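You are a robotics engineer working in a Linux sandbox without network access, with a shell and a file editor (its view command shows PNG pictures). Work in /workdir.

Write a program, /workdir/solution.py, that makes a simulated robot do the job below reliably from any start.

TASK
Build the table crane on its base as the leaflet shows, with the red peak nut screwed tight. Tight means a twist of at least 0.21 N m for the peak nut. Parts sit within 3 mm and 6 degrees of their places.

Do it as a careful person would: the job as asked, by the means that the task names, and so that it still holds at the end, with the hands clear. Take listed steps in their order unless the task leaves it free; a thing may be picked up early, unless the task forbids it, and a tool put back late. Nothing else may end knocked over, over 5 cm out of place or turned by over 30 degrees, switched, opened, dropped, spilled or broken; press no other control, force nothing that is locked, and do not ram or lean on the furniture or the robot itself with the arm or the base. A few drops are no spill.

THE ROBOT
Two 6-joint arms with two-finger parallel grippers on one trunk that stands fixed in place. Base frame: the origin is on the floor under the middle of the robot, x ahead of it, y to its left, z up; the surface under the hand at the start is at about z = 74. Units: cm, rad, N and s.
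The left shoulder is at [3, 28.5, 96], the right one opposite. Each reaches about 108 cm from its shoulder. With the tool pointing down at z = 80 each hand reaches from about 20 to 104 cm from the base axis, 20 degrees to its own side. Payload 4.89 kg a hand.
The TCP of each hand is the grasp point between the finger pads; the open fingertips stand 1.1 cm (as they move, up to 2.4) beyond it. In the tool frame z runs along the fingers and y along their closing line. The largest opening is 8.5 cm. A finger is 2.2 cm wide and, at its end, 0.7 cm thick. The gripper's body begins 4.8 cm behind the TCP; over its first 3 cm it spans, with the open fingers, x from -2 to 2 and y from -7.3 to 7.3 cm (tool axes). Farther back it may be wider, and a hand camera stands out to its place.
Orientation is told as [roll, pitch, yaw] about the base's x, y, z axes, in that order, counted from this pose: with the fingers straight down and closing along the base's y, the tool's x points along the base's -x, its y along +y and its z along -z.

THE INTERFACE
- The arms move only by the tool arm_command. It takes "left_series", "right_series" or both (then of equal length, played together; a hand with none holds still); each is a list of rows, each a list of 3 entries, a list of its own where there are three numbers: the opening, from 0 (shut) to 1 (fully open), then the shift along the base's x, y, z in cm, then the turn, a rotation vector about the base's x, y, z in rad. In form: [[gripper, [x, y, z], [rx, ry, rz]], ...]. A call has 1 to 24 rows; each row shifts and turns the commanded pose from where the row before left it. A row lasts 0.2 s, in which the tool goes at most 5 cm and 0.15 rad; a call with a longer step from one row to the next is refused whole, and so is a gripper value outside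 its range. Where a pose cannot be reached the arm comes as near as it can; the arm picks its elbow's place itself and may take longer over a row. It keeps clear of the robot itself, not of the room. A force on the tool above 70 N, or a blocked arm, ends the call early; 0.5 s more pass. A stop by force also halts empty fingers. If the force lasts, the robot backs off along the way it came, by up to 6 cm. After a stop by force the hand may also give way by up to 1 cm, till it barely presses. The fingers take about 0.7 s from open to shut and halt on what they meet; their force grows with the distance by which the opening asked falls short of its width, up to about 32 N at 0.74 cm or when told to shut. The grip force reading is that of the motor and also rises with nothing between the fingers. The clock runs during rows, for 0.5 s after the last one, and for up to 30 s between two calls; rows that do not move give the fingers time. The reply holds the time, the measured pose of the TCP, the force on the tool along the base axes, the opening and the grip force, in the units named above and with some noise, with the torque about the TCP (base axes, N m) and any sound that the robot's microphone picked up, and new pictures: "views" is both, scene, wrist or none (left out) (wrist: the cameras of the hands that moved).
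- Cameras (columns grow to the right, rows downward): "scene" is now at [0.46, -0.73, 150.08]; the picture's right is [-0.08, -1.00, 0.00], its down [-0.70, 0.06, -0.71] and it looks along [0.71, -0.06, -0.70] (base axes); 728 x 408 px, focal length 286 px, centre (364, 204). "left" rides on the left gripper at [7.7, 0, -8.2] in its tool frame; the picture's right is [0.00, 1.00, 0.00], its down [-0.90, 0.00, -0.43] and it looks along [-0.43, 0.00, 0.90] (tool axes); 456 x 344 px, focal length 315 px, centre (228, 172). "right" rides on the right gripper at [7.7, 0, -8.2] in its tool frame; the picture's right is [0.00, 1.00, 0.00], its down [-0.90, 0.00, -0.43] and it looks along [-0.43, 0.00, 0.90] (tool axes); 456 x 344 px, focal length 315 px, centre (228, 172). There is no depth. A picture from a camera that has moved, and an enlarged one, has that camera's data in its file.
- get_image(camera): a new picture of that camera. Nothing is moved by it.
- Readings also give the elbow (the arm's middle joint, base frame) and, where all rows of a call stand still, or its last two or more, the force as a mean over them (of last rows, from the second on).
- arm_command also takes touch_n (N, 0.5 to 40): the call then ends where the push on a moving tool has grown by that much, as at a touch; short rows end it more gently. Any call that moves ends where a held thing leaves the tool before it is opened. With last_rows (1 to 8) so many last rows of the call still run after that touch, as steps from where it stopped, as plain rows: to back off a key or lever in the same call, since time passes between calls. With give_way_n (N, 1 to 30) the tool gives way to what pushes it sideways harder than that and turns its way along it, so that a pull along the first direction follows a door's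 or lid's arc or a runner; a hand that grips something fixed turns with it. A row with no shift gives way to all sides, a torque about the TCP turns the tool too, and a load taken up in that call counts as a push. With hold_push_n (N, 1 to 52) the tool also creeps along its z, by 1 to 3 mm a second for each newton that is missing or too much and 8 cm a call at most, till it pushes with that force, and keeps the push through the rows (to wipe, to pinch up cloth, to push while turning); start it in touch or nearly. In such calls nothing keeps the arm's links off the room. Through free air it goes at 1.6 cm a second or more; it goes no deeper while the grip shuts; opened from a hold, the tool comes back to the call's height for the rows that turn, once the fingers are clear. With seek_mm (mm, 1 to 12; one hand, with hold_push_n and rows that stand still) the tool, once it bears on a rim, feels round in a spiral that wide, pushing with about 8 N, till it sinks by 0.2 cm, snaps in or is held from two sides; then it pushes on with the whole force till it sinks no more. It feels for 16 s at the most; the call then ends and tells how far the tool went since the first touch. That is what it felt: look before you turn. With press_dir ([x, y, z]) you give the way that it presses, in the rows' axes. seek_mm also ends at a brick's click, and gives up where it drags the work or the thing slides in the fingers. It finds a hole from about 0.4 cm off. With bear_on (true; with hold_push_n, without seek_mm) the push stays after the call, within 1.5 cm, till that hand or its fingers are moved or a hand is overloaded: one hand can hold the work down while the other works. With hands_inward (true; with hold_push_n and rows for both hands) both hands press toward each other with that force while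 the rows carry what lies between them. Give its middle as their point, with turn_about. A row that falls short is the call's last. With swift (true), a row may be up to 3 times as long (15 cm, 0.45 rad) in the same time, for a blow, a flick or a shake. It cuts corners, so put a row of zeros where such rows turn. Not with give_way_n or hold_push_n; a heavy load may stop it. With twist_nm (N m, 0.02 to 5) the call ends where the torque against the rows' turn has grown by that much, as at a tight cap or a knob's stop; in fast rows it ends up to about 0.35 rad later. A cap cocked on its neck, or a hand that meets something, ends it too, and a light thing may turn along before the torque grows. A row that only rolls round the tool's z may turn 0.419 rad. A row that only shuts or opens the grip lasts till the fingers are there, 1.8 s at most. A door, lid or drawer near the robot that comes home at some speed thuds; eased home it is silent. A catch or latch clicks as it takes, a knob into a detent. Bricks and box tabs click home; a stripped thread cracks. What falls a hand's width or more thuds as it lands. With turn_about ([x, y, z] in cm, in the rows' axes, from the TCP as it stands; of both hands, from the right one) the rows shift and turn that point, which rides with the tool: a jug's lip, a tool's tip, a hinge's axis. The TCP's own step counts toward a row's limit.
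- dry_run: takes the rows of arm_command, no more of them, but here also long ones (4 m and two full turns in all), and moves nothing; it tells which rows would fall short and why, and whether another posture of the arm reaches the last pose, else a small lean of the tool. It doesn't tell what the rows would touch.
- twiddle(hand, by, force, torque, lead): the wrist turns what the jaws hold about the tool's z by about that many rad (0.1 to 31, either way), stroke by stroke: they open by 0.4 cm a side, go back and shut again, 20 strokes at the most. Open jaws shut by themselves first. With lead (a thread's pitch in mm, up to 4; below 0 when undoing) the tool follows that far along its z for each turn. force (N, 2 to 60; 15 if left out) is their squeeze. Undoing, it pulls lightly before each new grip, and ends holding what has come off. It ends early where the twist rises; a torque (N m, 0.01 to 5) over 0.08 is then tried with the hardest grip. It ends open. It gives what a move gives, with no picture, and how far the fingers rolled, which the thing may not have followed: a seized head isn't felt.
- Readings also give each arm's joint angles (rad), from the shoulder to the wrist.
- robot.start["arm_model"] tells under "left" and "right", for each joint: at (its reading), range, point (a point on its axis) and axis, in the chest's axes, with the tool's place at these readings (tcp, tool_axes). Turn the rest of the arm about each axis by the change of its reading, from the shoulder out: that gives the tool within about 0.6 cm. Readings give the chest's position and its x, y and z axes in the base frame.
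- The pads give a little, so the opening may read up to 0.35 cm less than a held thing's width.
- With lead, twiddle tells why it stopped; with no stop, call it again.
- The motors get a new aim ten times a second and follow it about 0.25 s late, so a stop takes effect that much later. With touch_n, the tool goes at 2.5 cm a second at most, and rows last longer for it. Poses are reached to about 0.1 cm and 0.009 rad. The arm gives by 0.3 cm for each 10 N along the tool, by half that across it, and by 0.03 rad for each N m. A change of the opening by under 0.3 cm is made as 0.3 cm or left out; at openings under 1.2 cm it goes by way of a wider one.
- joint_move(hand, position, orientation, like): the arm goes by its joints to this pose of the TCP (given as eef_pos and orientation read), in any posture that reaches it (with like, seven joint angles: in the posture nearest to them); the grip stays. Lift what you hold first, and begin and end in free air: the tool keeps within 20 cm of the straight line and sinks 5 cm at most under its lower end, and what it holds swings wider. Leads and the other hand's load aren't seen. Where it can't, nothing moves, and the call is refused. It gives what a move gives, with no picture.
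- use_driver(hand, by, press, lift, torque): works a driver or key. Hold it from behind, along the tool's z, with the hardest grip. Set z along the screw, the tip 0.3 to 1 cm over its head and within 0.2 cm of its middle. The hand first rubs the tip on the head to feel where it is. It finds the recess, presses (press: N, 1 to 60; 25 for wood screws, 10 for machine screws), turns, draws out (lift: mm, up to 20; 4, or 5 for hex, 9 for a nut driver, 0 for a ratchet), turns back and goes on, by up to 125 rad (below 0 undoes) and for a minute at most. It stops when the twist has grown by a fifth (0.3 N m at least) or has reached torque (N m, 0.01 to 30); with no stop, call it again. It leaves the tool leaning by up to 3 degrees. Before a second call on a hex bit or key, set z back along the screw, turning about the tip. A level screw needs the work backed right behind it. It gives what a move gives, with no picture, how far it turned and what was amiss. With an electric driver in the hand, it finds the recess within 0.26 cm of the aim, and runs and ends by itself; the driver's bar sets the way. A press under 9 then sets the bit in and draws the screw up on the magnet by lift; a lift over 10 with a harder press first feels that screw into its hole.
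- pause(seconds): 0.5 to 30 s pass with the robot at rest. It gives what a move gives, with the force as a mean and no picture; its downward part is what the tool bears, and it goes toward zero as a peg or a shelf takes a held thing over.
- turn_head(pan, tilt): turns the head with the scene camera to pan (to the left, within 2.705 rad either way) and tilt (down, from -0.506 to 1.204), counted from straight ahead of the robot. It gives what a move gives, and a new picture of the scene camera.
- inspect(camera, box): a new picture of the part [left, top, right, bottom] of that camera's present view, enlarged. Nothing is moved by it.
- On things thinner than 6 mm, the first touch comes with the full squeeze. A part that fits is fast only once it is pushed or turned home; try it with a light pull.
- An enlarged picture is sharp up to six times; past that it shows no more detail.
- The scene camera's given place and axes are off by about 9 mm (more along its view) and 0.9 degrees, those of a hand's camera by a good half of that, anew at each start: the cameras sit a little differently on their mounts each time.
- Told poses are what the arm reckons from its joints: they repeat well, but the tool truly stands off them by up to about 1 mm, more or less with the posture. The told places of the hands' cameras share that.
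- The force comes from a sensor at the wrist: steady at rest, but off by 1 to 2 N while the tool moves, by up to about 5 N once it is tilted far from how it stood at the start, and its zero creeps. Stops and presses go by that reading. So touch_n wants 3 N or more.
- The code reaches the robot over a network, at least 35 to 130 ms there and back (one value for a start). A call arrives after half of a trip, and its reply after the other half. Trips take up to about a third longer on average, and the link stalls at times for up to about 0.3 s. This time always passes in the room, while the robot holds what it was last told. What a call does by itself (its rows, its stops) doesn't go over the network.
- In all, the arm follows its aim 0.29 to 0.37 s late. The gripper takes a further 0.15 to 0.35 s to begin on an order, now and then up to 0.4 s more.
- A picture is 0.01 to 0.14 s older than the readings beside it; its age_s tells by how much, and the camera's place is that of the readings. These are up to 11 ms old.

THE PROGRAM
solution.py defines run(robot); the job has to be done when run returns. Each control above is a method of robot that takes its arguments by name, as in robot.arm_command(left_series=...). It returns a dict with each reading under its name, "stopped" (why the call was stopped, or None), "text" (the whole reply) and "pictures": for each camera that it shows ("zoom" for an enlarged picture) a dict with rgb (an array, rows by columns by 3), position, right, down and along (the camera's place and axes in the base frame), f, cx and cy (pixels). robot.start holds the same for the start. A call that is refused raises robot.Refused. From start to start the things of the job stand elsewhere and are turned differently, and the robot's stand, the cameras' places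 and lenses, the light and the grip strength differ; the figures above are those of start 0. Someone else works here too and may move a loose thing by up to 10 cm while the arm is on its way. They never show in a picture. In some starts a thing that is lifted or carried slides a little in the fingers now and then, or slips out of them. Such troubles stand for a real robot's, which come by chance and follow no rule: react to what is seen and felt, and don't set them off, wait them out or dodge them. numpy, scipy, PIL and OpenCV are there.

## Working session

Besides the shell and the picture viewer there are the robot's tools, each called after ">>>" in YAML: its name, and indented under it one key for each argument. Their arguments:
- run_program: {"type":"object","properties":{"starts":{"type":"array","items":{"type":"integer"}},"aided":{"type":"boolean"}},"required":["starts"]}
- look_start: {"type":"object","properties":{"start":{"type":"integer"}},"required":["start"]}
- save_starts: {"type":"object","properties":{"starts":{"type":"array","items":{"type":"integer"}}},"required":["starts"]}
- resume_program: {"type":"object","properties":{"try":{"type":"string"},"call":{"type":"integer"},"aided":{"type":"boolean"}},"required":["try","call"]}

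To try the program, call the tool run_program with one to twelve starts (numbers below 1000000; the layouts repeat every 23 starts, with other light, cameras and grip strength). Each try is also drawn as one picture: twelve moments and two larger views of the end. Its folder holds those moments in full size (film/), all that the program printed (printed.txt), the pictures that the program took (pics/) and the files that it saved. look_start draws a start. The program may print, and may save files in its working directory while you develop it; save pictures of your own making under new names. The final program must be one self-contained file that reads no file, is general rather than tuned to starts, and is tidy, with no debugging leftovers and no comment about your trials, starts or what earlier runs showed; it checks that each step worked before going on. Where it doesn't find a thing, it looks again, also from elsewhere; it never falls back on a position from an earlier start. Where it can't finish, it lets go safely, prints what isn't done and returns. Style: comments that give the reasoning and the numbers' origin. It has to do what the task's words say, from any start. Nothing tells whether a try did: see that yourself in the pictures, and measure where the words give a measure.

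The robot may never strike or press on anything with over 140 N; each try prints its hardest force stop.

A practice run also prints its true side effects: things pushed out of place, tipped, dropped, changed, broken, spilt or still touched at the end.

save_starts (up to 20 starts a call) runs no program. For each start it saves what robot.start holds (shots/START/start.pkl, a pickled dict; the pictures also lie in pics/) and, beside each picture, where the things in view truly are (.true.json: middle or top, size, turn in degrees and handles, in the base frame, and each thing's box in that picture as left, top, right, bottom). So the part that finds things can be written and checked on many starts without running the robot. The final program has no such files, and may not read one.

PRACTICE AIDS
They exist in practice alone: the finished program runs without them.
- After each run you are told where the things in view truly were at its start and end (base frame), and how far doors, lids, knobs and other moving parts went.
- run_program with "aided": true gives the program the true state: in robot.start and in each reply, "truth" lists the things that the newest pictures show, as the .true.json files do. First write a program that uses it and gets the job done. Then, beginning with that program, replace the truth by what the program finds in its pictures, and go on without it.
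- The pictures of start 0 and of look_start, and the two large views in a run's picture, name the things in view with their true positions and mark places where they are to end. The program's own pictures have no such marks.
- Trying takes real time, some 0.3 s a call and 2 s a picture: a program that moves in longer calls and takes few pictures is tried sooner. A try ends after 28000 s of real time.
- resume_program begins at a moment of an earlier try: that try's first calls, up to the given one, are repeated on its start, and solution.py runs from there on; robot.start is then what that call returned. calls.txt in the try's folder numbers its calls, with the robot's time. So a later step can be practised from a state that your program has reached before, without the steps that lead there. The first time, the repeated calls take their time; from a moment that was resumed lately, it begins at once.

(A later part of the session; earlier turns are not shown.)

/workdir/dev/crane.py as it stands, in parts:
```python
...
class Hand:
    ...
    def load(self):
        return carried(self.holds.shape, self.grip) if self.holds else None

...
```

```bash
cd /workdir && cat src/i_watch.py
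```

```text
# ------------------------------------------------------- moving and watching

# Tool poses for a survey by the left hand, as (x, y, z, inward tilt); the right hand's are their mirror images.
# From 33 cm up each picture covers 55 x 40 cm of the table, and together they cover all that the hands reach.
SURVEY = [(64, 36, 34, 12 * DEG), (80, 36, 32, 0), (76, 6, 32, 0), (64, 6, 34, 12 * DEG)]


class Watcher:
    """Moves the hands, one at a time, and keeps the picture of the world up to date."""

    def __init__(self, world, hands):
        self.world, self.hands = world, hands
        self.active = hands[0]

    def go(self, hand, T, gap=None, lift=0.):
        """Moves a hand to T on a free way, which begins straight up by lift.  The other hand goes to its rest first."""
        for other in self.hands:
            if other is not hand and apart(other.tool, other.rest)[0] > 3:
                self.travel(other, other.rest)
        # A way holds for one gap only, so the fingers change it at rest: before the way if they have room there, else after it.
        if gap and min(self.world.hand_room(hand.arm, hand.tool[None], g, self.world.things)[0]
                       for g in np.linspace(hand.gap, gap, 5)) > .5:
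            hand.set_gap(gap)
        self.travel(hand, T, lift)
        if gap:
            hand.set_gap(gap)

    def travel(self, hand, T, lift=0.):
        world, things, load = self.world, self.world.others(hand.holds), hand.load
        # A part that is taken off a pin or out of a hole has to come up all the way first.
        while (hand.holds and 0 < lift < 6
               and world.room(apply(shifted(hand.tool, lift * UP), load[:, :3])[None], load[:, 3], things)[0] < 0):
            lift += 1
        start = shifted(hand.tool, lift * UP) if hand.holds else backed(hand.tool, lift)
        legs = find_way(world, hand.arm, start, T, hand.gap, things, load)
        if legs is None:
            raise Trouble('the %s hand has no free way' % hand.side)
        self.active = hand
        # At full speed the lagging arm cuts corners by up to 1 cm, and the least knock would topple the tower.
        room = world.hand_room(hand.arm, np.concatenate(legs), hand.gap, world.crane[MAST + 1:], load, -99).min()
        note('way', len(legs), room, hand.gap)
        stopped = hand.follow([line(hand.tool, start)] * (lift > 0) + legs, np.interp(room, [1.5, 3], [2, 1]))
        if stopped or apart(hand.tool, T)[0] > 1:
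            raise Trouble('the %s hand was held up on its way: %s' % (hand.side, stopped))

    def outlooks(self, hand, point, distance):
        """The free tool poses from which a hand's camera sees a point at a distance."""
        world, arm = self.world, hand.arm
        leans = [(0, 0)] + list(itertools.product(np.array([15, 30, 45]) * DEG, np.arange(8) * 45 * DEG))
        leans = [(math.sin(t) * math.cos(a), math.sin(t) * math.sin(a), -math.cos(t)) for t, a in leans]
        z, rolls = np.repeat(leans, 13, 0), np.tile(np.linspace(-2.7, 2.7, 13), len(leans))
        tools = arm.tools(point - 10 * z, z, rolls)
        # A little above the picture's middle the fingers hide nothing.
        tools[:, :3, 3] = point - tools[:, :3, :3] @ apply(hand.mount, distance * unit([[0, -.08, 1]]))[0]
        tools = tools[(arm.spare(tools) > 1) & (tools[:, 2, 3] > world.table + LOOSE_HEIGHT + 4)]
        return tools[world.hand_room(arm, tools, FULL_GAP, world.things) > 2] if len(tools) else tools

    def look_at(self, hand, point, distance, *stances):
        """Views of a point from a distance.  Each stance is a wrist roll and an outward tilt, met as nearly as may be."""
        tools, views = self.outlooks(hand, point, distance), []
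        for roll, tilt in stances if len(tools) else ():
            wanted = math.sin(tilt) * unit((point - hand.arm.root) * [1, 1, 0]) - math.cos(tilt) * UP
            wanted = hand.arm.tools(point[None], wanted[None], np.array([roll]))[0]
            self.go(hand, min(tools, key=lambda T: apart(T, wanted)[1]), FULL_GAP)
            views.append(hand.look())
        return views

    def look_along(self, hand, point, axis):
        """A close view of a point within about 45 degrees of a level axis, with as small a turn of the hand as will do."""
        tools = self.outlooks(hand, point, 20)
        if not len(tools):
            return []
        merits = [min(abs(unit((T @ hand.mount)[:3, 3] - point) @ axis), .7) - .15 * apart(T, hand.tool)[1] for T in tools]
        self.go(hand, tools[np.argmax(merits)], FULL_GAP)
        return [hand.look()]

    def backdrop(self, hand):
        """A tool pose near the present one, from which the least is seen behind the held part."""
        world, things = self.world, self.world.others(hand.holds)
        tools = shifted(hand.tool, grid((0, -8, 8), (0, -8, 8), (4, 9)))
        risks = world.risk(hand.holds.shape, np.vstack([hand.tool[:3, 3], tools[:, :3, 3]]))
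        tools = tools[(hand.arm.spare(tools) > LEAST_SPARE) & (risks[1:] < risks[0] + 1)
                      & (world.hand_room(hand.arm, tools, hand.gap, things, hand.load) > WAY_ROOM)]
        # The line of sight past the part, which widens as the part's outline does.
        far = np.arange(1.3, 4, .1)
        behind = CAMERA + np.outer(far, hand.middle - CAMERA)
        merits = [world.room(apply(T, behind)[None], 1.5 * far, things, -99)[0] - .1 * apart(T, hand.tool)[0] for T in tools]
        return tools[np.argmax(merits)] if merits else shifted(hand.tool, LIFT * UP)

    def survey(self, hand, yaw=0.):
        """Views of a hand's half of the table."""
        views = []
        for x, y, z, tilt in SURVEY:
            T = pose([x, y, self.world.table + z] * hand.arm.mirror, turn([0, tilt, 0]) @ turn(yaw * UP) @ FINGERS_DOWN)
            if self.world.hand_room(hand.arm, T[None], FULL_GAP, self.world.things)[0] > 2:
                self.go(hand, T, FULL_GAP)
                views.append(hand.look())
        return views

    def vantage(self, hand, T, gap, thing, point, heights):
        """A tool pose near T, raised by one of the heights, from which a thing's edges round a point show well."""
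        world = self.world
        shifts = grid((-6, -3, 0, 3, 6), (-6, -3, 0, 3, 6), heights)
        shifts = shifts[np.argsort(np.linalg.norm(shifts - heights[0] * UP, axis=1), kind='stable')]
        tools = shifted(T, shifts)
        tools = tools[hand.arm.spare(tools) > LEAST_SPARE]
        if len(tools):
            room = world.hand_room(hand.arm, tools, gap, world.others(hand.holds), hand.load)
            # A held part may have slid to one side by 2 cm.
            tools = tools[room > np.clip(room.max() - .3, .8, 2.3 if hand.holds else .8)]
        best, most = shifted(T, min(heights[0], LIFT) * UP), -1
        for rank, tool in enumerate(tools[:25]):
            held = [Thing(hand.holds.shape, tool @ inverse(hand.grip))] if hand.holds else []
            marks = Marks(Sight(View(hand, tool, gap), world.others(thing, hand.holds) + held), thing.shape, thing.pose)
            hidden = held and world.blocks_view(tool[None], world.others(hand.holds))[0]
            # Edges count by their length and nearness to the point, and have to run both ways in the picture.
            weights = marks.lengths / (1 + (np.linalg.norm(apply(thing.pose, marks.points) - point, axis=1) / 5) ** 4)
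            weakest = np.linalg.eigvalsh(marks.normals.T * weights @ marks.normals)[0]
            merit = min(weakest / 90, 1) - .015 * rank - .5 * bool(hidden)
            if merit > most:
                best, most = tool, merit
            if most > .985 - .015 * rank:
                break
        return best

    def sights(self, views, *apart_from):
        return [Sight(view, self.world.others(*apart_from)) for view in views]

    def nearer_first(self, point):
        """The hands in the order in which they are asked to look at a point.  Changing hands takes time."""
        return sorted(self.hands, key=lambda hand: length(hand.arm.root - point) - 25 * (hand is self.active))

    def get_bearings(self, yaw):
        """Surveys the table with the hands turned by yaw, calibrates the cameras on the base and finds the parts."""
        world = self.world
        world.things = []
        views = [view for hand in self.hands for view in self.survey(hand, yaw)]
        self.place_leaflet(views)
        for view in views[::-1]:
            self.locate('base', [view], GOOD + .1)
        if not world.all('base'):
            raise Trouble('the base is nowhere to be seen')
        base = world.all('base')[0]
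        seen_at = {hand: self.calibrate(hand, base, views) for hand in self.hands[::-1]}
        one, other = seen_at.values()
        if apart(one, other)[0] > .45:
            raise Changed('the hands see the base at different places')
        # Each arm's told poses are off by about 1 mm; the mean of the two is taken as true.
        base.pose = pose((one + other)[:3, 3] / 2, one[:3, :3])
        world.table = base.pose[2, 3]
        for hand in self.hands:
            hand.offset = base.pose[:3, 3] - seen_at[hand][:3, 3]
            hand.tool = shifted(hand.tool, hand.offset)
        for view in views:
            view.tool = shifted(view.tool, view.hand.offset)
        # Only the stripe tells the front from the back, and a single view may have had it hidden.
        sights = self.sights(views, base)
        base.pose = max((base.pose, base.pose @ spin(math.pi)), key=lambda T: judge(base.shape, T, sights)[0])
        world.begin(base)
        self.place_leaflet(views)
        for name in self.missing() + ['stand']:
            self.locate(name, views, GOOD + .1)
        world.insets = table_inset(self.sights(views), world.table)
        # Parts are set down at least 9 cm from the table's edge.
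        inner = (world.insets > 9) & (np.abs(CELLS - [70, 0]) < [21, 45]).all(2)
        world.spots = CELLS[::4, ::4][inner[::4, ::4]]

    def place_leaflet(self, views):
        world = self.world
        T = find_leaflet([Sight(view, []) for view in views], world.table)
        if T is not None:
            world.things = world.others(*world.all('leaflet')) + [Thing(world.kit['leaflet'], T)]

    def calibrate(self, hand, base, views):
        """Finds how a camera truly sits on its hand, from new views of the base.  Gives the base's pose as this hand sees it."""
        told, start, sights, poses = hand.mount, upright(base.pose), [], []
        near = np.linalg.norm(CELLS - base.middle[:2], axis=2) < 9

        def rating(T, sight):
            return max(judge(base.shape, P, [sight])[0] for P in (T, T @ spin(math.pi)))

        # Rolled and tilted views tell the camera's shift from its turn, and both from the table's height.
        for distance, *stance in ((30, 0, 0), (24, 1.5, 0), (24, 0, .6), (24, -1.5, 0), (34, .8, .3), (34, -.8, .3)):
            for view in self.look_at(hand, base.middle, distance, stance) if len(sights) < 4 else ():
                views.append(view)
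                sight = Sight(view, [])
                T = max(search(base.shape, [sight], start[2, 3], near), key=first, default=(0, start))[1]
                T = min(T, T @ spin(math.pi), key=lambda T: apart(T, start)[1])
                # The distance is still in doubt, and from a wrong one the fit takes the plate's top edge for its foot.
                ray = unit(T[:3, 3] - view.camera[:3, 3])
                T = max((fit(base.shape, shifted(T, d * ray), [sight], [1, 1, 1, .02, .02, .1]) for d in (0, -1.2, 1.2)),
                        key=lambda T: rating(T, sight))
                if rating(T, sight) > GOOD + .15:
                    sights.append(sight)
                    poses.append(T)

        def adopt(y):
            hand.mount = told @ pose(y[:3], turn(y[3:6]))
            return nudged(start, np.r_[y[6:9], 0, 0, y[9]], start[:3, 3])

        def misses(y):
            T = adopt(y)
            return np.concatenate([m.misses(T) for m in marks])

        if len(sights) >= 3:
            # The mount is told to within about 0.5 cm and 0.5 degrees.
            x, doubt = np.zeros(10), np.array([.7, .7, .7, .015, .015, .015, 2, 2, 1, .1])
            # First each view's edges are matched by its own fit, then by the one that all share.
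            for blurs in ((20, 4, 1), (.6,), (.6,), (.6,)):
                marks = [Marks(sight, base.shape, T).match(.12) for sight, T in zip(sights, poses)]
                for blur in blurs:
                    for m in marks:
                        m.blur = blur
                    x = settle(misses, np.concatenate([m.weights for m in marks]) * blur ** 2, x, doubt)
                poses = [adopt(x)] * len(sights)
            note('calibrated', hand.side, x, [rating(poses[0], sight) for sight in sights])
            if all(rating(poses[0], sight) > GOOD + .1 for sight in sights):
                return poses[0]
        hand.mount = told
        raise Trouble("the %s hand's views of the base do not agree" % hand.side)

    def refit(self, thing, views):
        """Brings a loose thing's pose up to date.  Gives whether the views show it there, or None if they don't show enough."""
        shape, sights = thing.shape, self.sights(views, thing)
        if judge(shape, thing.pose, sights)[1] < .3:
            return None
        doubt, found = LAID if thing.resting else LEANING / 8, []
        # A fair score may still come from a pose that is 0.5 cm off, so short of a high one the search is widened.
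        for reaches, by_colour in (((), False), ((1, .7, .5), False), ((1.5, 1, .5), True)):
            T = fit(shape, fit(shape, thing.pose, sights, doubt, reaches, by_colour=by_colour), sights, doubt, (.3, .15, .1))
            found.append((judge(shape, T, sights, not thing.resting)[0] - .03 * len(found), T))
            note('refit', shape.name, found[-1][0], apart(T, thing.pose))
            if found[-1][0] > SURE:
                break
        score, T = max(found, key=first)
        if score > GOOD + .05:
            self.world.shift(thing, T)
        return score > GOOD + .05

    def check_built(self, part, sights, turns=(0,)):
        """Brings a built part's pose up to date.  Gives whether the views show it there, or None if they leave it open."""
        world, name = self.world, part.shape.name
        level = world.foreseen(pose(world.table * UP))[world.crane.index(part)].pose[2, 3]
        # A seated part's height is known, and only the jib may hang a little askew.
        start = part.pose if name in ('jib', 'nut') else upright(part.pose, level)
        tilt = {'base': .002, 'jib': .02}.get(name, .006)
        doubt, found = [.5, .5, .1 if name == 'nut' else .03, tilt, tilt, .1], []
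        # A narrow search may lock on a neighbouring edge; a wide one has to do clearly better to count.
        for angle, reaches in itertools.product(turns, ((.3, .15, .1), (1, .6, .3, .15, .1))):
            T = fit(part.shape, start @ spin(angle), sights, doubt, reaches)
            score, seen = judge(part.shape, T, sights, True)
            found.append((score - .04 * bool(found), score, seen, T))
        _, score, seen, T = max(found, key=first)
        note('built', name, score, seen, *delta(part.pose, T))
        if score < GOOD or seen < .2:
            return False if score < ABSENT and seen > .4 else None
        # Only base and jib are long enough to tell the poses of what is on them.
        if name in ('base', 'jib'):
            world.shift(part, T)
        part.pose = T
        return True

    def audit(self):
        """Looks at the crane; in doubt, from more sides.  A part out of place, and all after it, no longer count as built."""
        world, base, views = self.world, self.world.crane[0], []
        top = world.crane[:JIB + 1][-1]
        for stances in (((.5, .25), (-.5, .25)), ((1.8, .1), (-1.8, .1))):
            point = np.r_[base.middle[:2], top.middle[2]]
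            views += self.look_at(self.nearer_first(point)[0], point, 30, *stances)
            if not self.check_built(base, self.sights(views, base)):
                self.find_base()
            # The lower slabs are hidden under the upper ones.  The tower's joints let the jib turn by 4 degrees.
            there = {part: number < min(3, len(world.crane) - 2)
                     or self.check_built(part, self.sights(views, part), (0, -.06, .06) if number == JIB else (0,))
                     for number, part in enumerate(world.crane[1:], 1)}
            for step, part in list(zip(world.steps, world.crane[1:]))[::-1]:
                if there[part]:
                    there[world.crane[step.on]] = True
            if there.get(top, True) and False not in there.values():
                return
        for step, part in zip(world.steps, world.crane[1:]):
            if there.get(world.crane[step.on]) is False:
                there[part] = False
        gone = [part for part in world.crane if there.get(part) is False]
        if gone:
            world.crane, world.things = world.crane[:world.crane.index(gone[0])], world.others(*gone)
            raise Changed('the %s is no longer in its place' % gone[0].shape.name)

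    def find_base(self):
        """Looks for the base round where it was; it stands loose, so it may have been moved with all that is on it."""
        world, base = self.world, self.world.crane[0]
        views = self.look_at(self.nearer_first(base.middle)[0], base.middle, 42, (0, 0), (1.3, 0), (-1.3, 0))
        if self.check_built(base, self.sights(views, base)):
            return
        start, near = base.pose, np.linalg.norm(CELLS - base.middle[:2], axis=2) < 18
        found = []
        for _, T in search(base.shape, self.sights(views, *world.crane), world.table, near):
            for P in (T, T @ spin(math.pi)):
                world.shift(base, upright(P, world.table))
                found.append((judge(base.shape, base.pose, self.sights(views, base), True)[0], base.pose))
        score, T = max(found, key=first, default=(0, None))
        world.shift(base, T if score > GOOD else start)
        if not self.check_built(base, self.sights(views, base)):
            raise Stuck('the base is nowhere to be seen')

    def strike_missing(self, views, *apart_from):
        """Forgets the loose things that the views should show and don't.  Gives whether there were any."""
        world, gone = self.world, []
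        for thing in world.loose():
            if thing not in apart_from and any(view.frames(thing.middle) for view in views):
                score, seen = judge(thing.shape, thing.pose, self.sights(views, thing))
                if seen > .7 and score < GOOD and not self.refit(thing, views):
                    note('gone', thing.shape.name, thing.middle, score, seen)
                    gone.append(thing)
        world.things = world.others(*gone)
        return bool(gone)

    def missing(self):
        return [name for name in self.world.kit if name != 'stand' and len(self.world.all(name)) < COUNTS[name]]

    def open_table(self, shape, sights):
        """The cells before the leaflet where a part may show.  It may overhang the edge, but the floor passes for a grey one."""
        world = self.world
        area = table_inset(sights, world.table) > (-2.5 if shape.colour in ('orange', 'red', 'yellow', 'blue') else .5)
        for leaflet in world.all('leaflet'):
            area &= np.abs(apply(inverse(leaflet.pose), at_height(CELLS, world.table)) - [20, 0, 0])[..., :2].max(2) > 20
        return area

    def locate(self, name, views, least):
        """Adds the parts of a kind that the views show, with at least that score, lying as they usually do."""
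        world, shape = self.world, self.world.kit[name]
        while len(world.all(name)) < COUNTS[name]:
            sights, best = self.sights(views), (least, None)
            for score, T in search(shape, sights, world.table, self.open_table(shape, sights)):
                if world.part_room(Thing(shape, T), world.things) > -.45:
                    best = max(best, (score, T), key=first)
                if best[0] > max(least, SURE):
                    break
            if best[1] is None:
                break
            # The table's height isn't known until the base has been measured.
            world.things.append(world.lay(shape, best[1]) if world.crane else Thing(shape, best[1]))
            note('found', name, best[0], world.things[-1].middle, lean(best[1]) / DEG, world.things[-1].resting)

    def floors(self):
        """Heights on the crane at which a fallen part may have come to rest, each with its cells."""
        for part in self.world.crane[1:JIB + 1]:
            covered = any(length((other.middle - part.middle)[:2]) < 1 and other.middle[2] > part.middle[2]
                          for other in self.world.crane if other.shape is part.shape)
            if not covered:
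                top = max(part.shape.prisms, key=lambda prism: prism[3] * prism[4])
                cells = np.linalg.norm(CELLS[..., None, :] - part.balls[0][0, ::3, :2], axis=3).min(2) < 2
                yield part.pose[2, 3] + top[2] + top[5], cells

    def unlikely(self, shape, T):
        """What speaks against a loose part at T: it reaches into something, or nothing holds it up."""
        world, thing = self.world, self.world.lay(shape, T)
        # Holes and sockets aren't modelled, so a part in or over its place may seem to reach into the crane.
        at_place = world.step and world.step.name == shape.name and length((T - world.place)[:2, 3]) < 1.5
        room = world.part_room(thing, world.things)
        sunk = max(world.table - thing.bottom - .25, -room - .35 - at_place, 0)
        return min(.4 * sunk, .4) + (0 if thing.resting else .02 + min(.2 * max(room - .5, 0), .2))

    def guesses(self, shape, views, point):
        """Scores and poses for a missing part at the patches of its colour, those near a point first."""
        world, sights = self.world, self.sights(views)
        unlikely = functools.partial(self.unlikely, shape)
        spots = [(spot, floor) for floor, cells in [(world.table, self.open_table(shape, sights))] + list(self.floors())
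                 for spot in itertools.islice(patches(shape, sights, floor, cells), 4)]
        for spot, floor in sorted(spots, key=lambda pair: length(pair[0] - point[:2]))[:5]:
            yield search_tumbled(shape, sights, spot, floor, unlikely)
        # It may also have fallen into its place, or part of the way.
        if world.step and world.step.name == shape.name and length(point[:2] - world.place[:2, 3]) < 8:
            for height in np.arange(0, world.step.depth, .7):
                T = fit(shape, shifted(world.place, height * UP), sights, LEANING / 3)
                score, seen = judge(shape, T, sights, True)
                yield score * min(seen, 1) - .1 * (shape.name == 'slab'), T

    def track_down(self, shape, views, point, doubts):
        """Looks for a part that may lie any way.  Unless the views leave no doubt, the hand goes for a closer look.

        doubts: the scores and things for which even that wasn't clear.  Gives whether the part was found.
        """
        world, best = self.world, (ABSENT, None)
        for score, T in self.guesses(shape, views, point):
            if score > best[0] and all(length(t.middle - Thing(shape, T).middle) > 2 for _, t in doubts if t.shape is shape):
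                best = (score, T)
            if best[0] > SURE:
                break
        score, T = best
        if T is None:
            return False
        thing = world.lay(shape, T)
        note('guess', shape.name, score, thing.middle, lean(T) / DEG, thing.resting)
        if score < SURE or not thing.resting:
            world.things.append(thing)
            near = self.look_at(self.nearer_first(thing.middle)[0], thing.middle, 18 + shape.radius, (0, .3), (2, .2), (-2, .2))
            # What it fell on may have been pushed.
            self.strike_missing(near, thing)
            world.things.remove(thing)
            sights, unlikely = self.sights(near or views), functools.partial(self.unlikely, shape)
            T = fit(shape, T, sights, LEANING)
            score, T = max((judge(shape, T, sights, True)[0] - .05 - unlikely(T), T),
                           search_tumbled(shape, sights, thing.middle[:2], thing.middle[2] - 1.2, unlikely), key=first)
            thing = world.lay(shape, T)
            views += near
        note('tracked', shape.name, score, thing.middle, lean(T) / DEG, thing.resting)
        if score > GOOD + .1:
            world.things.append(thing)
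        else:
            doubts.append((score, thing))
        return score > GOOD + .1

    def look_round(self, point):
        """Looks what has changed round a point; while parts are missing, from more sides and all over the table."""
        world, views, doubts, hands = self.world, [], [], self.nearer_first(point)
        under = np.r_[point[:2], world.table + 1]

        def rounds():
            place = world.place[:3, 3] if world.step else world.crane[JIB].middle
            over_place = point[2] > place[2] > world.table + 5 and length(point - place) < 12
            yield ((self.look_at(hands[0], place, 24, (.8, .2), (-.8, .2)) if over_place else [])
                   + self.look_at(hands[0], under, 36, (0, 0), (1.6, 0)))
            yield self.look_at(hands[0], under, 40, (-1.6, 0), (0, .5))
            for hand in hands:
                yield self.survey(hand)
            for hand in hands[::-1]:
                yield (self.look_at(hand, world.crane[0].middle, 30, (-1.6, 0), (1.6, 0), (2.7, 0))
                       + self.look_at(hand, place, 24, (0, .3)))

        for more in rounds():
            views += more
            self.strike_missing(views)
            for name in self.missing():
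                while name in self.missing() and self.track_down(world.kit[name], views, point, doubts):
                    pass
                # A lost jib may lean on the tower and stand as high, so the hand doesn't come down to smaller parts yet.
                if name == 'jib' and name in self.missing():
                    break
            if not self.missing():
                return
        for score, thing in sorted(doubts, key=first, reverse=True):
            if score > ABSENT and thing.shape.name in self.missing():
                thing.vague = True
                world.things.append(thing)
```

```bash
cd /workdir && cat runs/037_start81/printed.txt; ls runs/037_start81; echo; cat runs/037_start84/printed.txt; tail -150 runs/037_start81/calls.txt | cut -c1-220 | head -120
```

```text
Step 9: the jib has left the fingers.
Step 13: the hook has left the fingers.
Step 13: the hook has left the fingers.
Step 13: the hook is nowhere to be seen.
Step 13: the hook is nowhere to be seen.
Step 13: the hook is nowhere to be seen.
Step 13: the hook is nowhere to be seen.
Gave up: step 13 went wrong too often. Not built in: hook, counterweight, counterweight. The nut is tight.
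calls.txt
film
film.png
pics
printed.txt
solution.py

Step 6: the mast has left the fingers.
Step 10: the nut has left the fingers.
Step 10: the nut is nowhere to be seen.
Step 10: the nut is nowhere to be seen.
Step 10: the nut is nowhere to be seen.
Step 10: the nut is nowhere to be seen.
Gave up: step 10 went wrong too often. Not built in: nut, winch, cab, hook, counterweight, counterweight. The nut is not tight.
445 1192.7 s get_image
446 1197.8 s arm_command
447 1201.3 s arm_command
448 1201.3 s get_image
449 1205.3 s arm_command
450 1205.3 s get_image
451 1209.2 s arm_command
452 1209.2 s get_image
453 1211.1 s arm_command
454 1211.2 s get_image
455 1213.7 s arm_command
456 1213.7 s get_image
457 1215.5 s arm_command
458 1215.5 s get_image
459 1220.9 s arm_command
460 1223.2 s arm_command
461 1223.3 s get_image
462 1225.2 s arm_command
463 1225.2 s get_image
464 1227.7 s arm_command
465 1227.8 s get_image
466 1229.5 s arm_command
467 1229.5 s get_image
468 1236.2 s arm_command
469 1236.2 s get_image
470 1241.7 s arm_command
471 1247.2 s arm_command
472 1247.2 s get_image
473 1251.0 s arm_command
474 1254.5 s arm_command
475 1254.5 s get_image
476 1259.1 s arm_command
477 1263.4 s arm_command
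478 1263.4 s get_image
479 1270.5 s arm_command
480 1276.0 s arm_command
481 1276.0 s get_image
482 1279.8 s arm_command
483 1283.4 s arm_command
484 1283.5 s get_image
485 1288.8 s arm_command
486 1288.8 s get_image
487 1293.2 s arm_command
488 1297.5 s arm_command
489 1297.5 s get_image
490 1305.4 s arm_command
491 1305.4 s get_image
492 1309.1 s arm_command
493 1309.2 s get_image
494 1311.7 s arm_command
495 1311.7 s get_image
496 1316.6 s arm_command
497 1316.7 s get_image
498 1321.5 s arm_command
499 1325.0 s arm_command
500 1325.1 s get_image
501 1329.0 s arm_command
502 1329.0 s get_image
503 1332.9 s arm_command
504 1332.9 s get_image
505 1334.8 s arm_command
506 1334.8 s get_image
507 1337.3 s arm_command
508 1337.4 s get_image
509 1339.1 s arm_command
510 1339.1 s get_image
511 1344.3 s arm_command
512 1346.8 s arm_command
513 1346.8 s get_image
514 1348.7 s arm_command
515 1348.8 s get_image
516 1351.3 s arm_command
517 1351.3 s get_image
518 1353.0 s arm_command
519 1353.1 s get_image
520 1359.2 s arm_command
521 1359.2 s get_image
522 1364.8 s arm_command
523 1370.2 s arm_command
524 1370.3 s get_image
525 1374.0 s arm_command
526 1377.5 s arm_command
527 1377.6 s get_image
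528 1382.1 s arm_command
529 1386.6 s arm_command
530 1386.6 s get_image
531 1393.8 s arm_command
532 1399.2 s arm_command
533 1399.3 s get_image
534 1403.1 s arm_command
535 1406.8 s arm_command
536 1406.8 s get_image
537 1412.2 s arm_command
538 1412.2 s get_image
539 1416.6 s arm_command
540 1420.8 s arm_command
541 1420.9 s get_image
542 1428.9 s arm_command
543 1429.0 s get_image
544 1432.7 s arm_command
545 1432.7 s get_image
546 1435.3 s arm_command
547 1435.3 s get_image
548 1440.0 s arm_command
549 1440.1 s get_image
550 1445.1 s arm_command
551 1448.6 s arm_command
552 1448.6 s get_image
553 1452.5 s arm_command
554 1452.6 s get_image
555 1456.5 s arm_command
556 1456.5 s get_image
557 1458.4 s arm_command
558 1458.5 s get_image
559 1461.0 s arm_command
560 1461.0 s get_image
561 1462.7 s arm_command
562 1462.8 s get_image
563 1468.2 s arm_command
564 1470.5 s arm_command
```

```bash
cd /workdir && ls runs/037_start84/pics | grep png | sed -n '70,120p' | tr '\n' ' '; echo; sed -n '245,280p' runs/037_start84/calls.txt; ls runs/037_start81/pics | grep png | awk -F_ '$1>=395 && $1<=450' | tr '\n' ' '; sed -n '398,446p' runs/037_start81/calls.txt; cat dev/sheet.py
```

```text
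257_right.png 261_right.png 267_right.png 269_right.png 272_right.png 275_right.png 277_right.png 279_right.png 281_right.png 283_right.png 287_left.png 289_left.png 291_left.png 293_left.png 296_left.png 299_left.png 301_left.png 304_left.png 308_right.png 311_right.png 313_right.png 316_right.png 318_right.png 320_right.png 323_right.png 325_right.png 328_right.png 330_right.png 332_right.png 334_right.png 336_right.png 338_right.png 342_left.png 344_left.png 346_left.png 348_left.png 350_left.png 353_left.png 355_left.png 359_left.png 362_right.png 365_right.png 367_right.png 370_right.png 373_right.png 375_right.png 377_right.png 379_right.png 382_right.png 384_right.png 386_right.png 
245 565.3 s get_image
246 567.3 s arm_command
247 567.4 s get_image
248 570.1 s arm_command
249 570.2 s get_image
250 572.0 s arm_command
251 572.1 s get_image
252 577.3 s arm_command
253 577.5 s get_image
254 583.1 s arm_command
255 588.4 s arm_command
256 588.6 s get_image
257 591.6 s arm_command
258 591.7 s get_image
259 596.2 s arm_command
260 600.4 s arm_command
261 600.6 s get_image
262 606.5 s arm_command
263 611.9 s arm_command
264 612.1 s get_image
265 615.5 s arm_command
266 618.7 s arm_command
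267 618.9 s get_image
268 623.7 s arm_command
269 623.8 s get_image
270 628.6 s arm_command
271 633.0 s arm_command
272 633.2 s get_image
273 638.4 s arm_command
274 638.5 s get_image
275 642.4 s arm_command
276 642.5 s get_image
277 645.1 s arm_command
278 645.3 s get_image
279 650.5 s arm_command
280 650.7 s get_image
395_left.png 398_left.png 403_right.png 409_right.png 413_right.png 415_right.png 417_right.png 419_right.png 422_right.png 425_right.png 429_right.png 434_right.png 437_right.png 443_right.png 445_right.png 448_right.png 450_right.png 398 1088.0 s get_image
399 1091.0 s arm_command
400 1091.1 s get_image
401 1093.0 s arm_command
402 1093.0 s get_image
403 1095.5 s arm_command
404 1095.6 s get_image
405 1097.3 s arm_command
406 1097.3 s get_image
407 1101.5 s arm_command
408 1103.8 s arm_command
409 1103.9 s get_image
410 1105.8 s arm_command
411 1105.8 s get_image
412 1108.3 s arm_command
413 1108.3 s get_image
414 1110.1 s arm_command
415 1110.1 s get_image
416 1115.0 s arm_command
417 1115.1 s get_image
418 1120.6 s arm_command
419 1126.1 s arm_command
420 1126.1 s get_image
421 1129.9 s arm_command
422 1133.4 s arm_command
423 1133.4 s get_image
424 1138.0 s arm_command
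425 1142.5 s arm_command
426 1142.5 s get_image
427 1148.3 s arm_command
428 1153.8 s arm_command
429 1153.8 s get_image
430 1157.5 s arm_command
431 1161.2 s arm_command
432 1161.2 s get_image
433 1166.6 s arm_command
434 1166.7 s get_image
435 1171.0 s arm_command
436 1175.1 s arm_command
437 1175.1 s get_image
438 1181.4 s arm_command
439 1181.4 s get_image
440 1185.1 s arm_command
441 1185.2 s get_image
442 1187.7 s arm_command
443 1187.8 s get_image
444 1192.7 s arm_command
445 1192.7 s get_image
446 1197.8 s arm_command
import sys
from PIL import Image, ImageDraw
import numpy as np
def sheet(files,out,cols=4,gamma=1.0,scale=1.0):
    ims=[Image.open(f).convert('RGB') if isinstance(f,str) else Image.fromarray(f) for f in files]
    if scale!=1: ims=[i.resize((int(i.width*scale),int(i.height*scale)),Image.LANCZOS) for i in ims]
    w=max(i.width for i in ims);h=max(i.height for i in ims)
    W=Image.new('RGB',(w*min(cols,len(ims)),h*((len(ims)+cols-1)//cols)))
    for k,i in enumerate(ims):
        if gamma!=1: i=Image.fromarray((255*(np.asarray(i)/255.)**gamma).astype('uint8'))
        if isinstance(files[k],str): ImageDraw.Draw(i).text((3,3),files[k].split('/')[-1],fill=(255,255,0))
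        W.paste(i,((k%cols)*w,(k//cols)*h))
    W.save(out)
if __name__=='__main__':
    sheet(sys.argv[4:],sys.argv[1],int(sys.argv[2]),float(sys.argv[3]))
```

```bash
cd /workdir && P=runs/037_start81/pics; python dev/sheet.py /tmp/a81.png 4 0.9 $P/403_right.png $P/409_right.png $P/413_right.png $P/415_right.png $P/417_right.png $P/419_right.png $P/422_right.png $P/425_right.png $P/429_right.png $P/434_right.png $P/437_right.png $P/443_right.png $P/445_right.png $P/448_right.png $P/450_right.png; for n in 403 409 413 415 417 419 422 425 429 434 437 443 445; do python - <<E
import json
j=json.load(open('$P/${n}_right.json'))
print($n, [round(x,1) for x in j['position']], [round(x,2) for x in j['along']])
E
done
```

```text
403 [57.0, 0.6, 89.9] [0.57, -0.01, -0.82]
409 [66.6, -40.1, 86.2] [0.58, 0.0, -0.81]
413 [62.0, -38.1, 108.0] [0.42, -0.07, -0.9]
415 [79.9, -27.8, 107.9] [-0.17, -0.4, -0.9]
417 [58.1, -36.9, 93.3] [0.64, -0.07, -0.76]
419 [71.5, -34.5, 97.5] [-0.03, -0.2, -0.98]
422 [66.9, -46.8, 95.8] [0.2, 0.43, -0.88]
425 [66.5, -38.4, 92.2] [0.28, 0.01, -0.96]
429 [68.2, -40.0, 87.8] [0.42, -0.01, -0.91]
434 [68.2, -40.1, 91.1] [0.43, 0.0, -0.9]
437 [77.1, -39.8, 93.9] [-0.26, -0.01, -0.97]
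443 [62.6, -30.6, 108.0] [0.43, -0.02, -0.9]
445 [79.0, -18.0, 107.9] [-0.11, -0.42, -0.9]
```

View /tmp/a81.png

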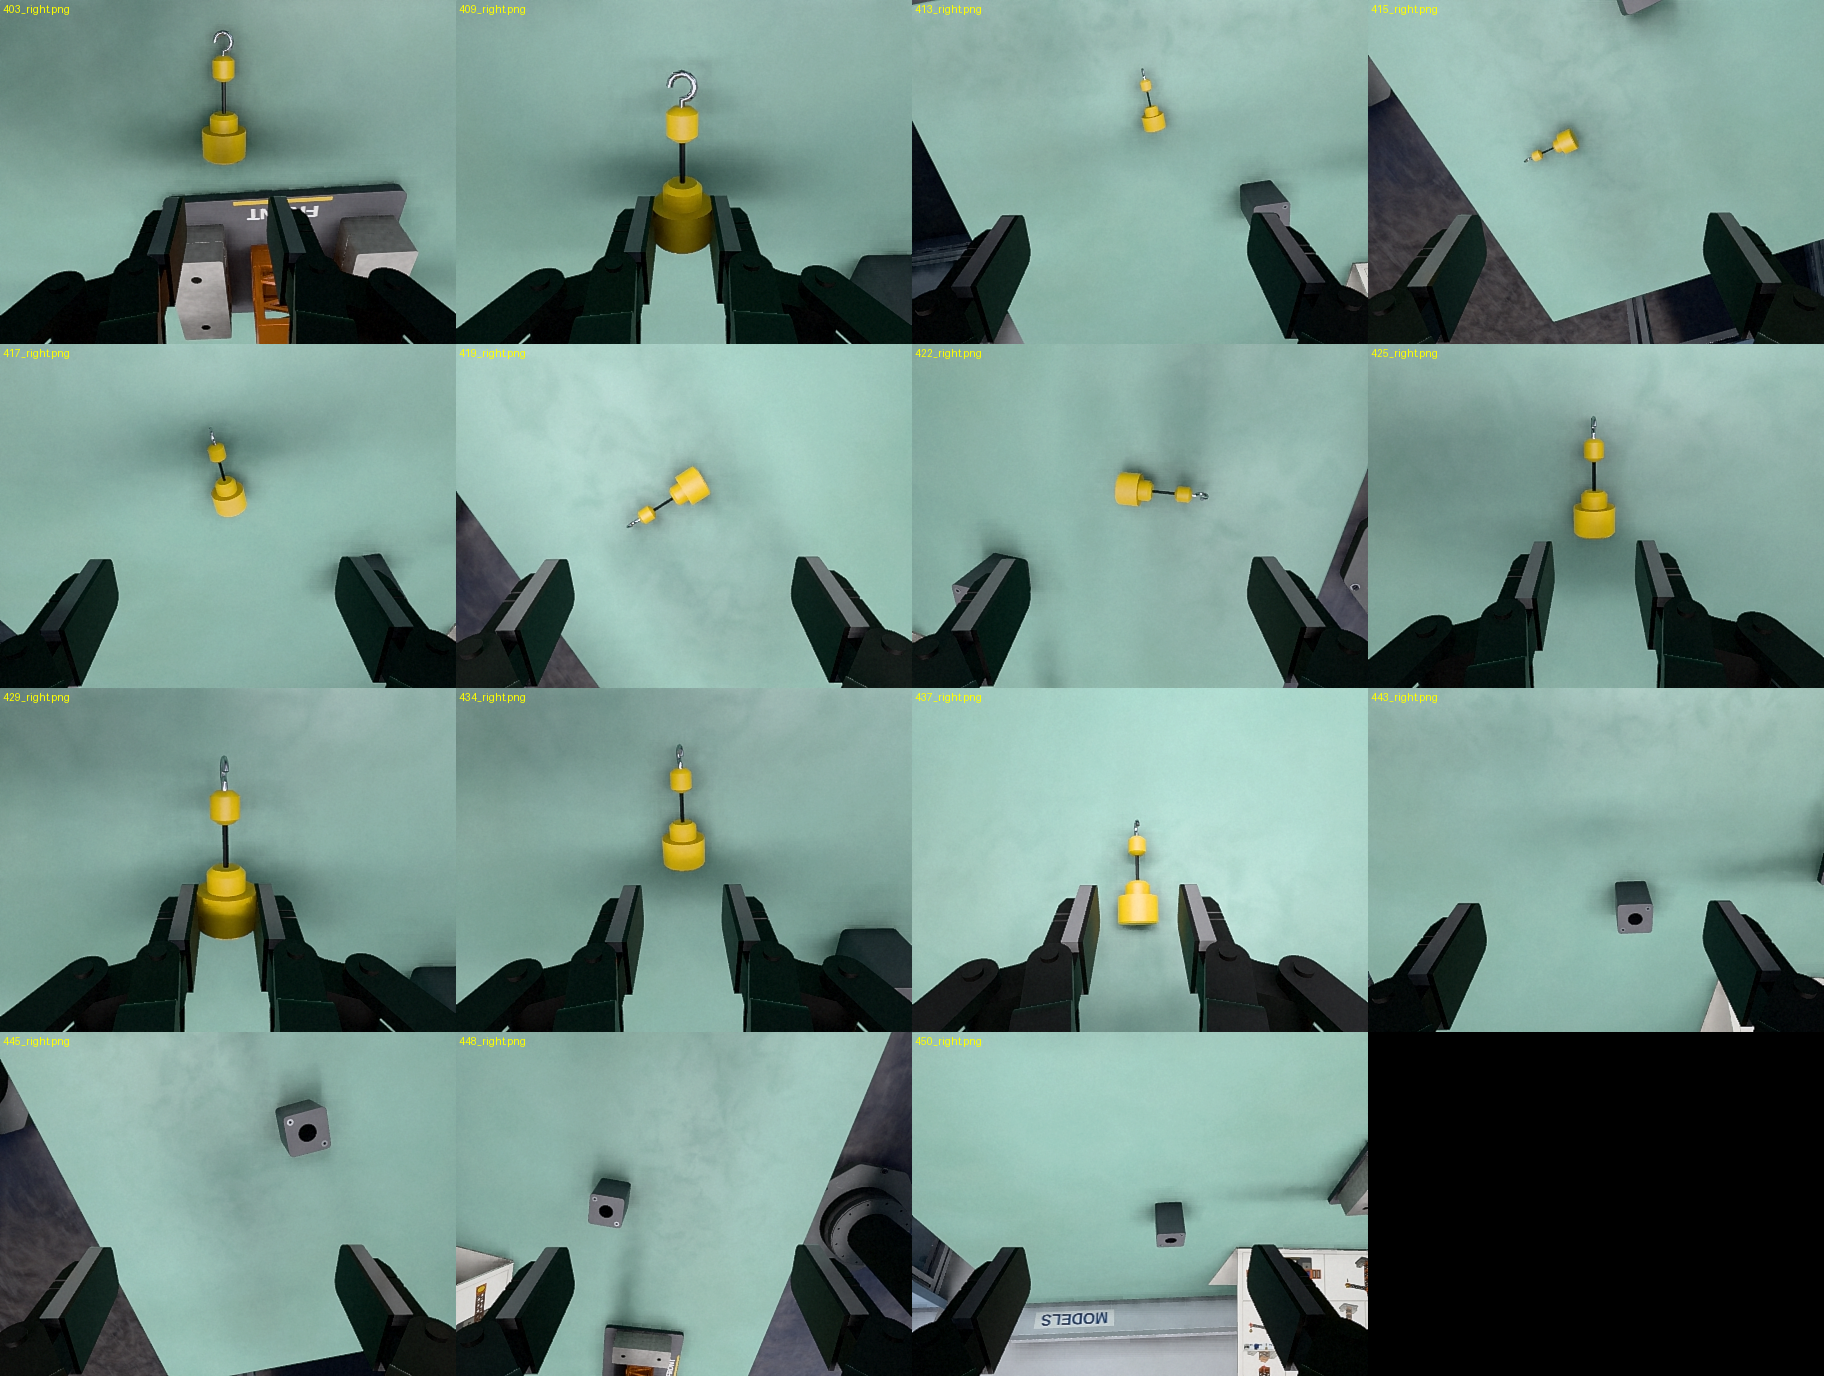

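```bash
cd /workdir && P=runs/037_start84/pics; ls $P | grep png | awk -F_ '$1>=190 && $1<=285' | tr '\n' ' '; F=$(ls $P/*.png | awk -F/ '{split($NF,a,"_"); if (a[1]>=243 && a[1]<=279) print}'); python dev/sheet.py /tmp/a84.png 4 0.9 $F; for f in $F; do python - <<E
import json
j=json.load(open('$f'.replace('.png','.json')))
print('$f'[-14:], [round(x,1) for x in j['position']], [round(x,2) for x in j['along']])
E
done; cat dev/drops.py
```

```text
190_right.png 195_left.png 200_left.png 202_left.png 208_left.png 212_right.png 217_right.png 219_right.png 224_right.png 231_left.png 235_left.png 237_left.png 244_left.png 249_right.png 253_right.png 257_right.png 261_right.png 267_right.png 269_right.png 272_right.png 275_right.png 277_right.png 279_right.png 281_right.png 283_right.png s/244_left.png [77.8, 15.4, 107.8] [0.07, -0.71, -0.71]
/249_right.png [75.3, -48.0, 93.1] [-0.27, 0.51, -0.82]
/253_right.png [62.8, -38.8, 80.5] [0.88, -0.23, -0.42]
/257_right.png [62.8, -38.8, 84.0] [0.88, -0.24, -0.41]
/261_right.png [67.5, -39.8, 90.6] [0.41, -0.12, -0.9]
/267_right.png [62.6, -29.2, 108.7] [0.43, -0.0, -0.9]
/269_right.png [78.0, -17.2, 108.7] [-0.11, -0.42, -0.9]
/272_right.png [78.1, -42.7, 112.5] [-0.1, 0.41, -0.9]
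/275_right.png [44.4, -29.1, 100.5] [0.82, -0.01, -0.57]
/277_right.png [58.0, -36.0, 117.5] [0.24, -0.0, -0.97]
/279_right.png [72.3, -36.0, 114.1] [0.43, 0.0, -0.9]
"""Development only: where slipped parts ended."""
from err import *
import glob,os
for d in sorted(glob.glob('/workdir/runs/0[0-9][0-9]_*')):
    if not os.path.exists(d+'/rec.pkl') or not os.path.exists(d+'/notes.txt') or 'left the fingers' not in open(d+'/notes.txt').read(): continue
    run=d.split('/')[-1]+'/'
    try: L=[x for x in rec.load(run)[1:] if x[0]!='note']
    except Exception as e: print(run,e); continue
    for line in open(d+'/notes.txt'):
        if 'left the fingers' not in line or not line.split()[0].isdigit(): continue
        n=int(line.split()[0]); part=line.split(' the ')[1].split()[0]
        if n>len(L): continue
        name,k,r,tag=L[n-1]
        if not r.get('truth'): continue
        side='left' if 'left_series' in k else 'right'; p=np.array(r[side+'_eef_pos'])
        def where(r,ref):
            c=[x for x in r.get('truth') or [] if x['name']==NAMES[part]]
            return min(c,key=lambda x:length((x['centre']-ref)[:2])) if c else None
        j=n-2
        while j>0 and not (L[j][0]=='arm_command' and len(L[j][1].get(side+'_series',[]))==1 and L[j][1][side+'_series'][0][0]==0): j-=1
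        p0=np.array(L[j][2][side+'_eef_pos'])
        a=where(r,p); ends=[where(x[2],np.array(a['centre']) if a else p) for x in L[n:n+8] if x[2].get('truth')]; ends=[e for e in ends if e]
        b=ends[-1] if ends else a
        if b: print(run,n,'%-6s'%part[:6],'pick',p0.round(),'stop',p.round(),'then',a and a['centre'],'end',b['centre'],'tilt',b['tilt'],'from stop %.0f'%length((b['centre']-p)[:2]),'t %.1f'%(r['t']-L[j][2]['t']))
```

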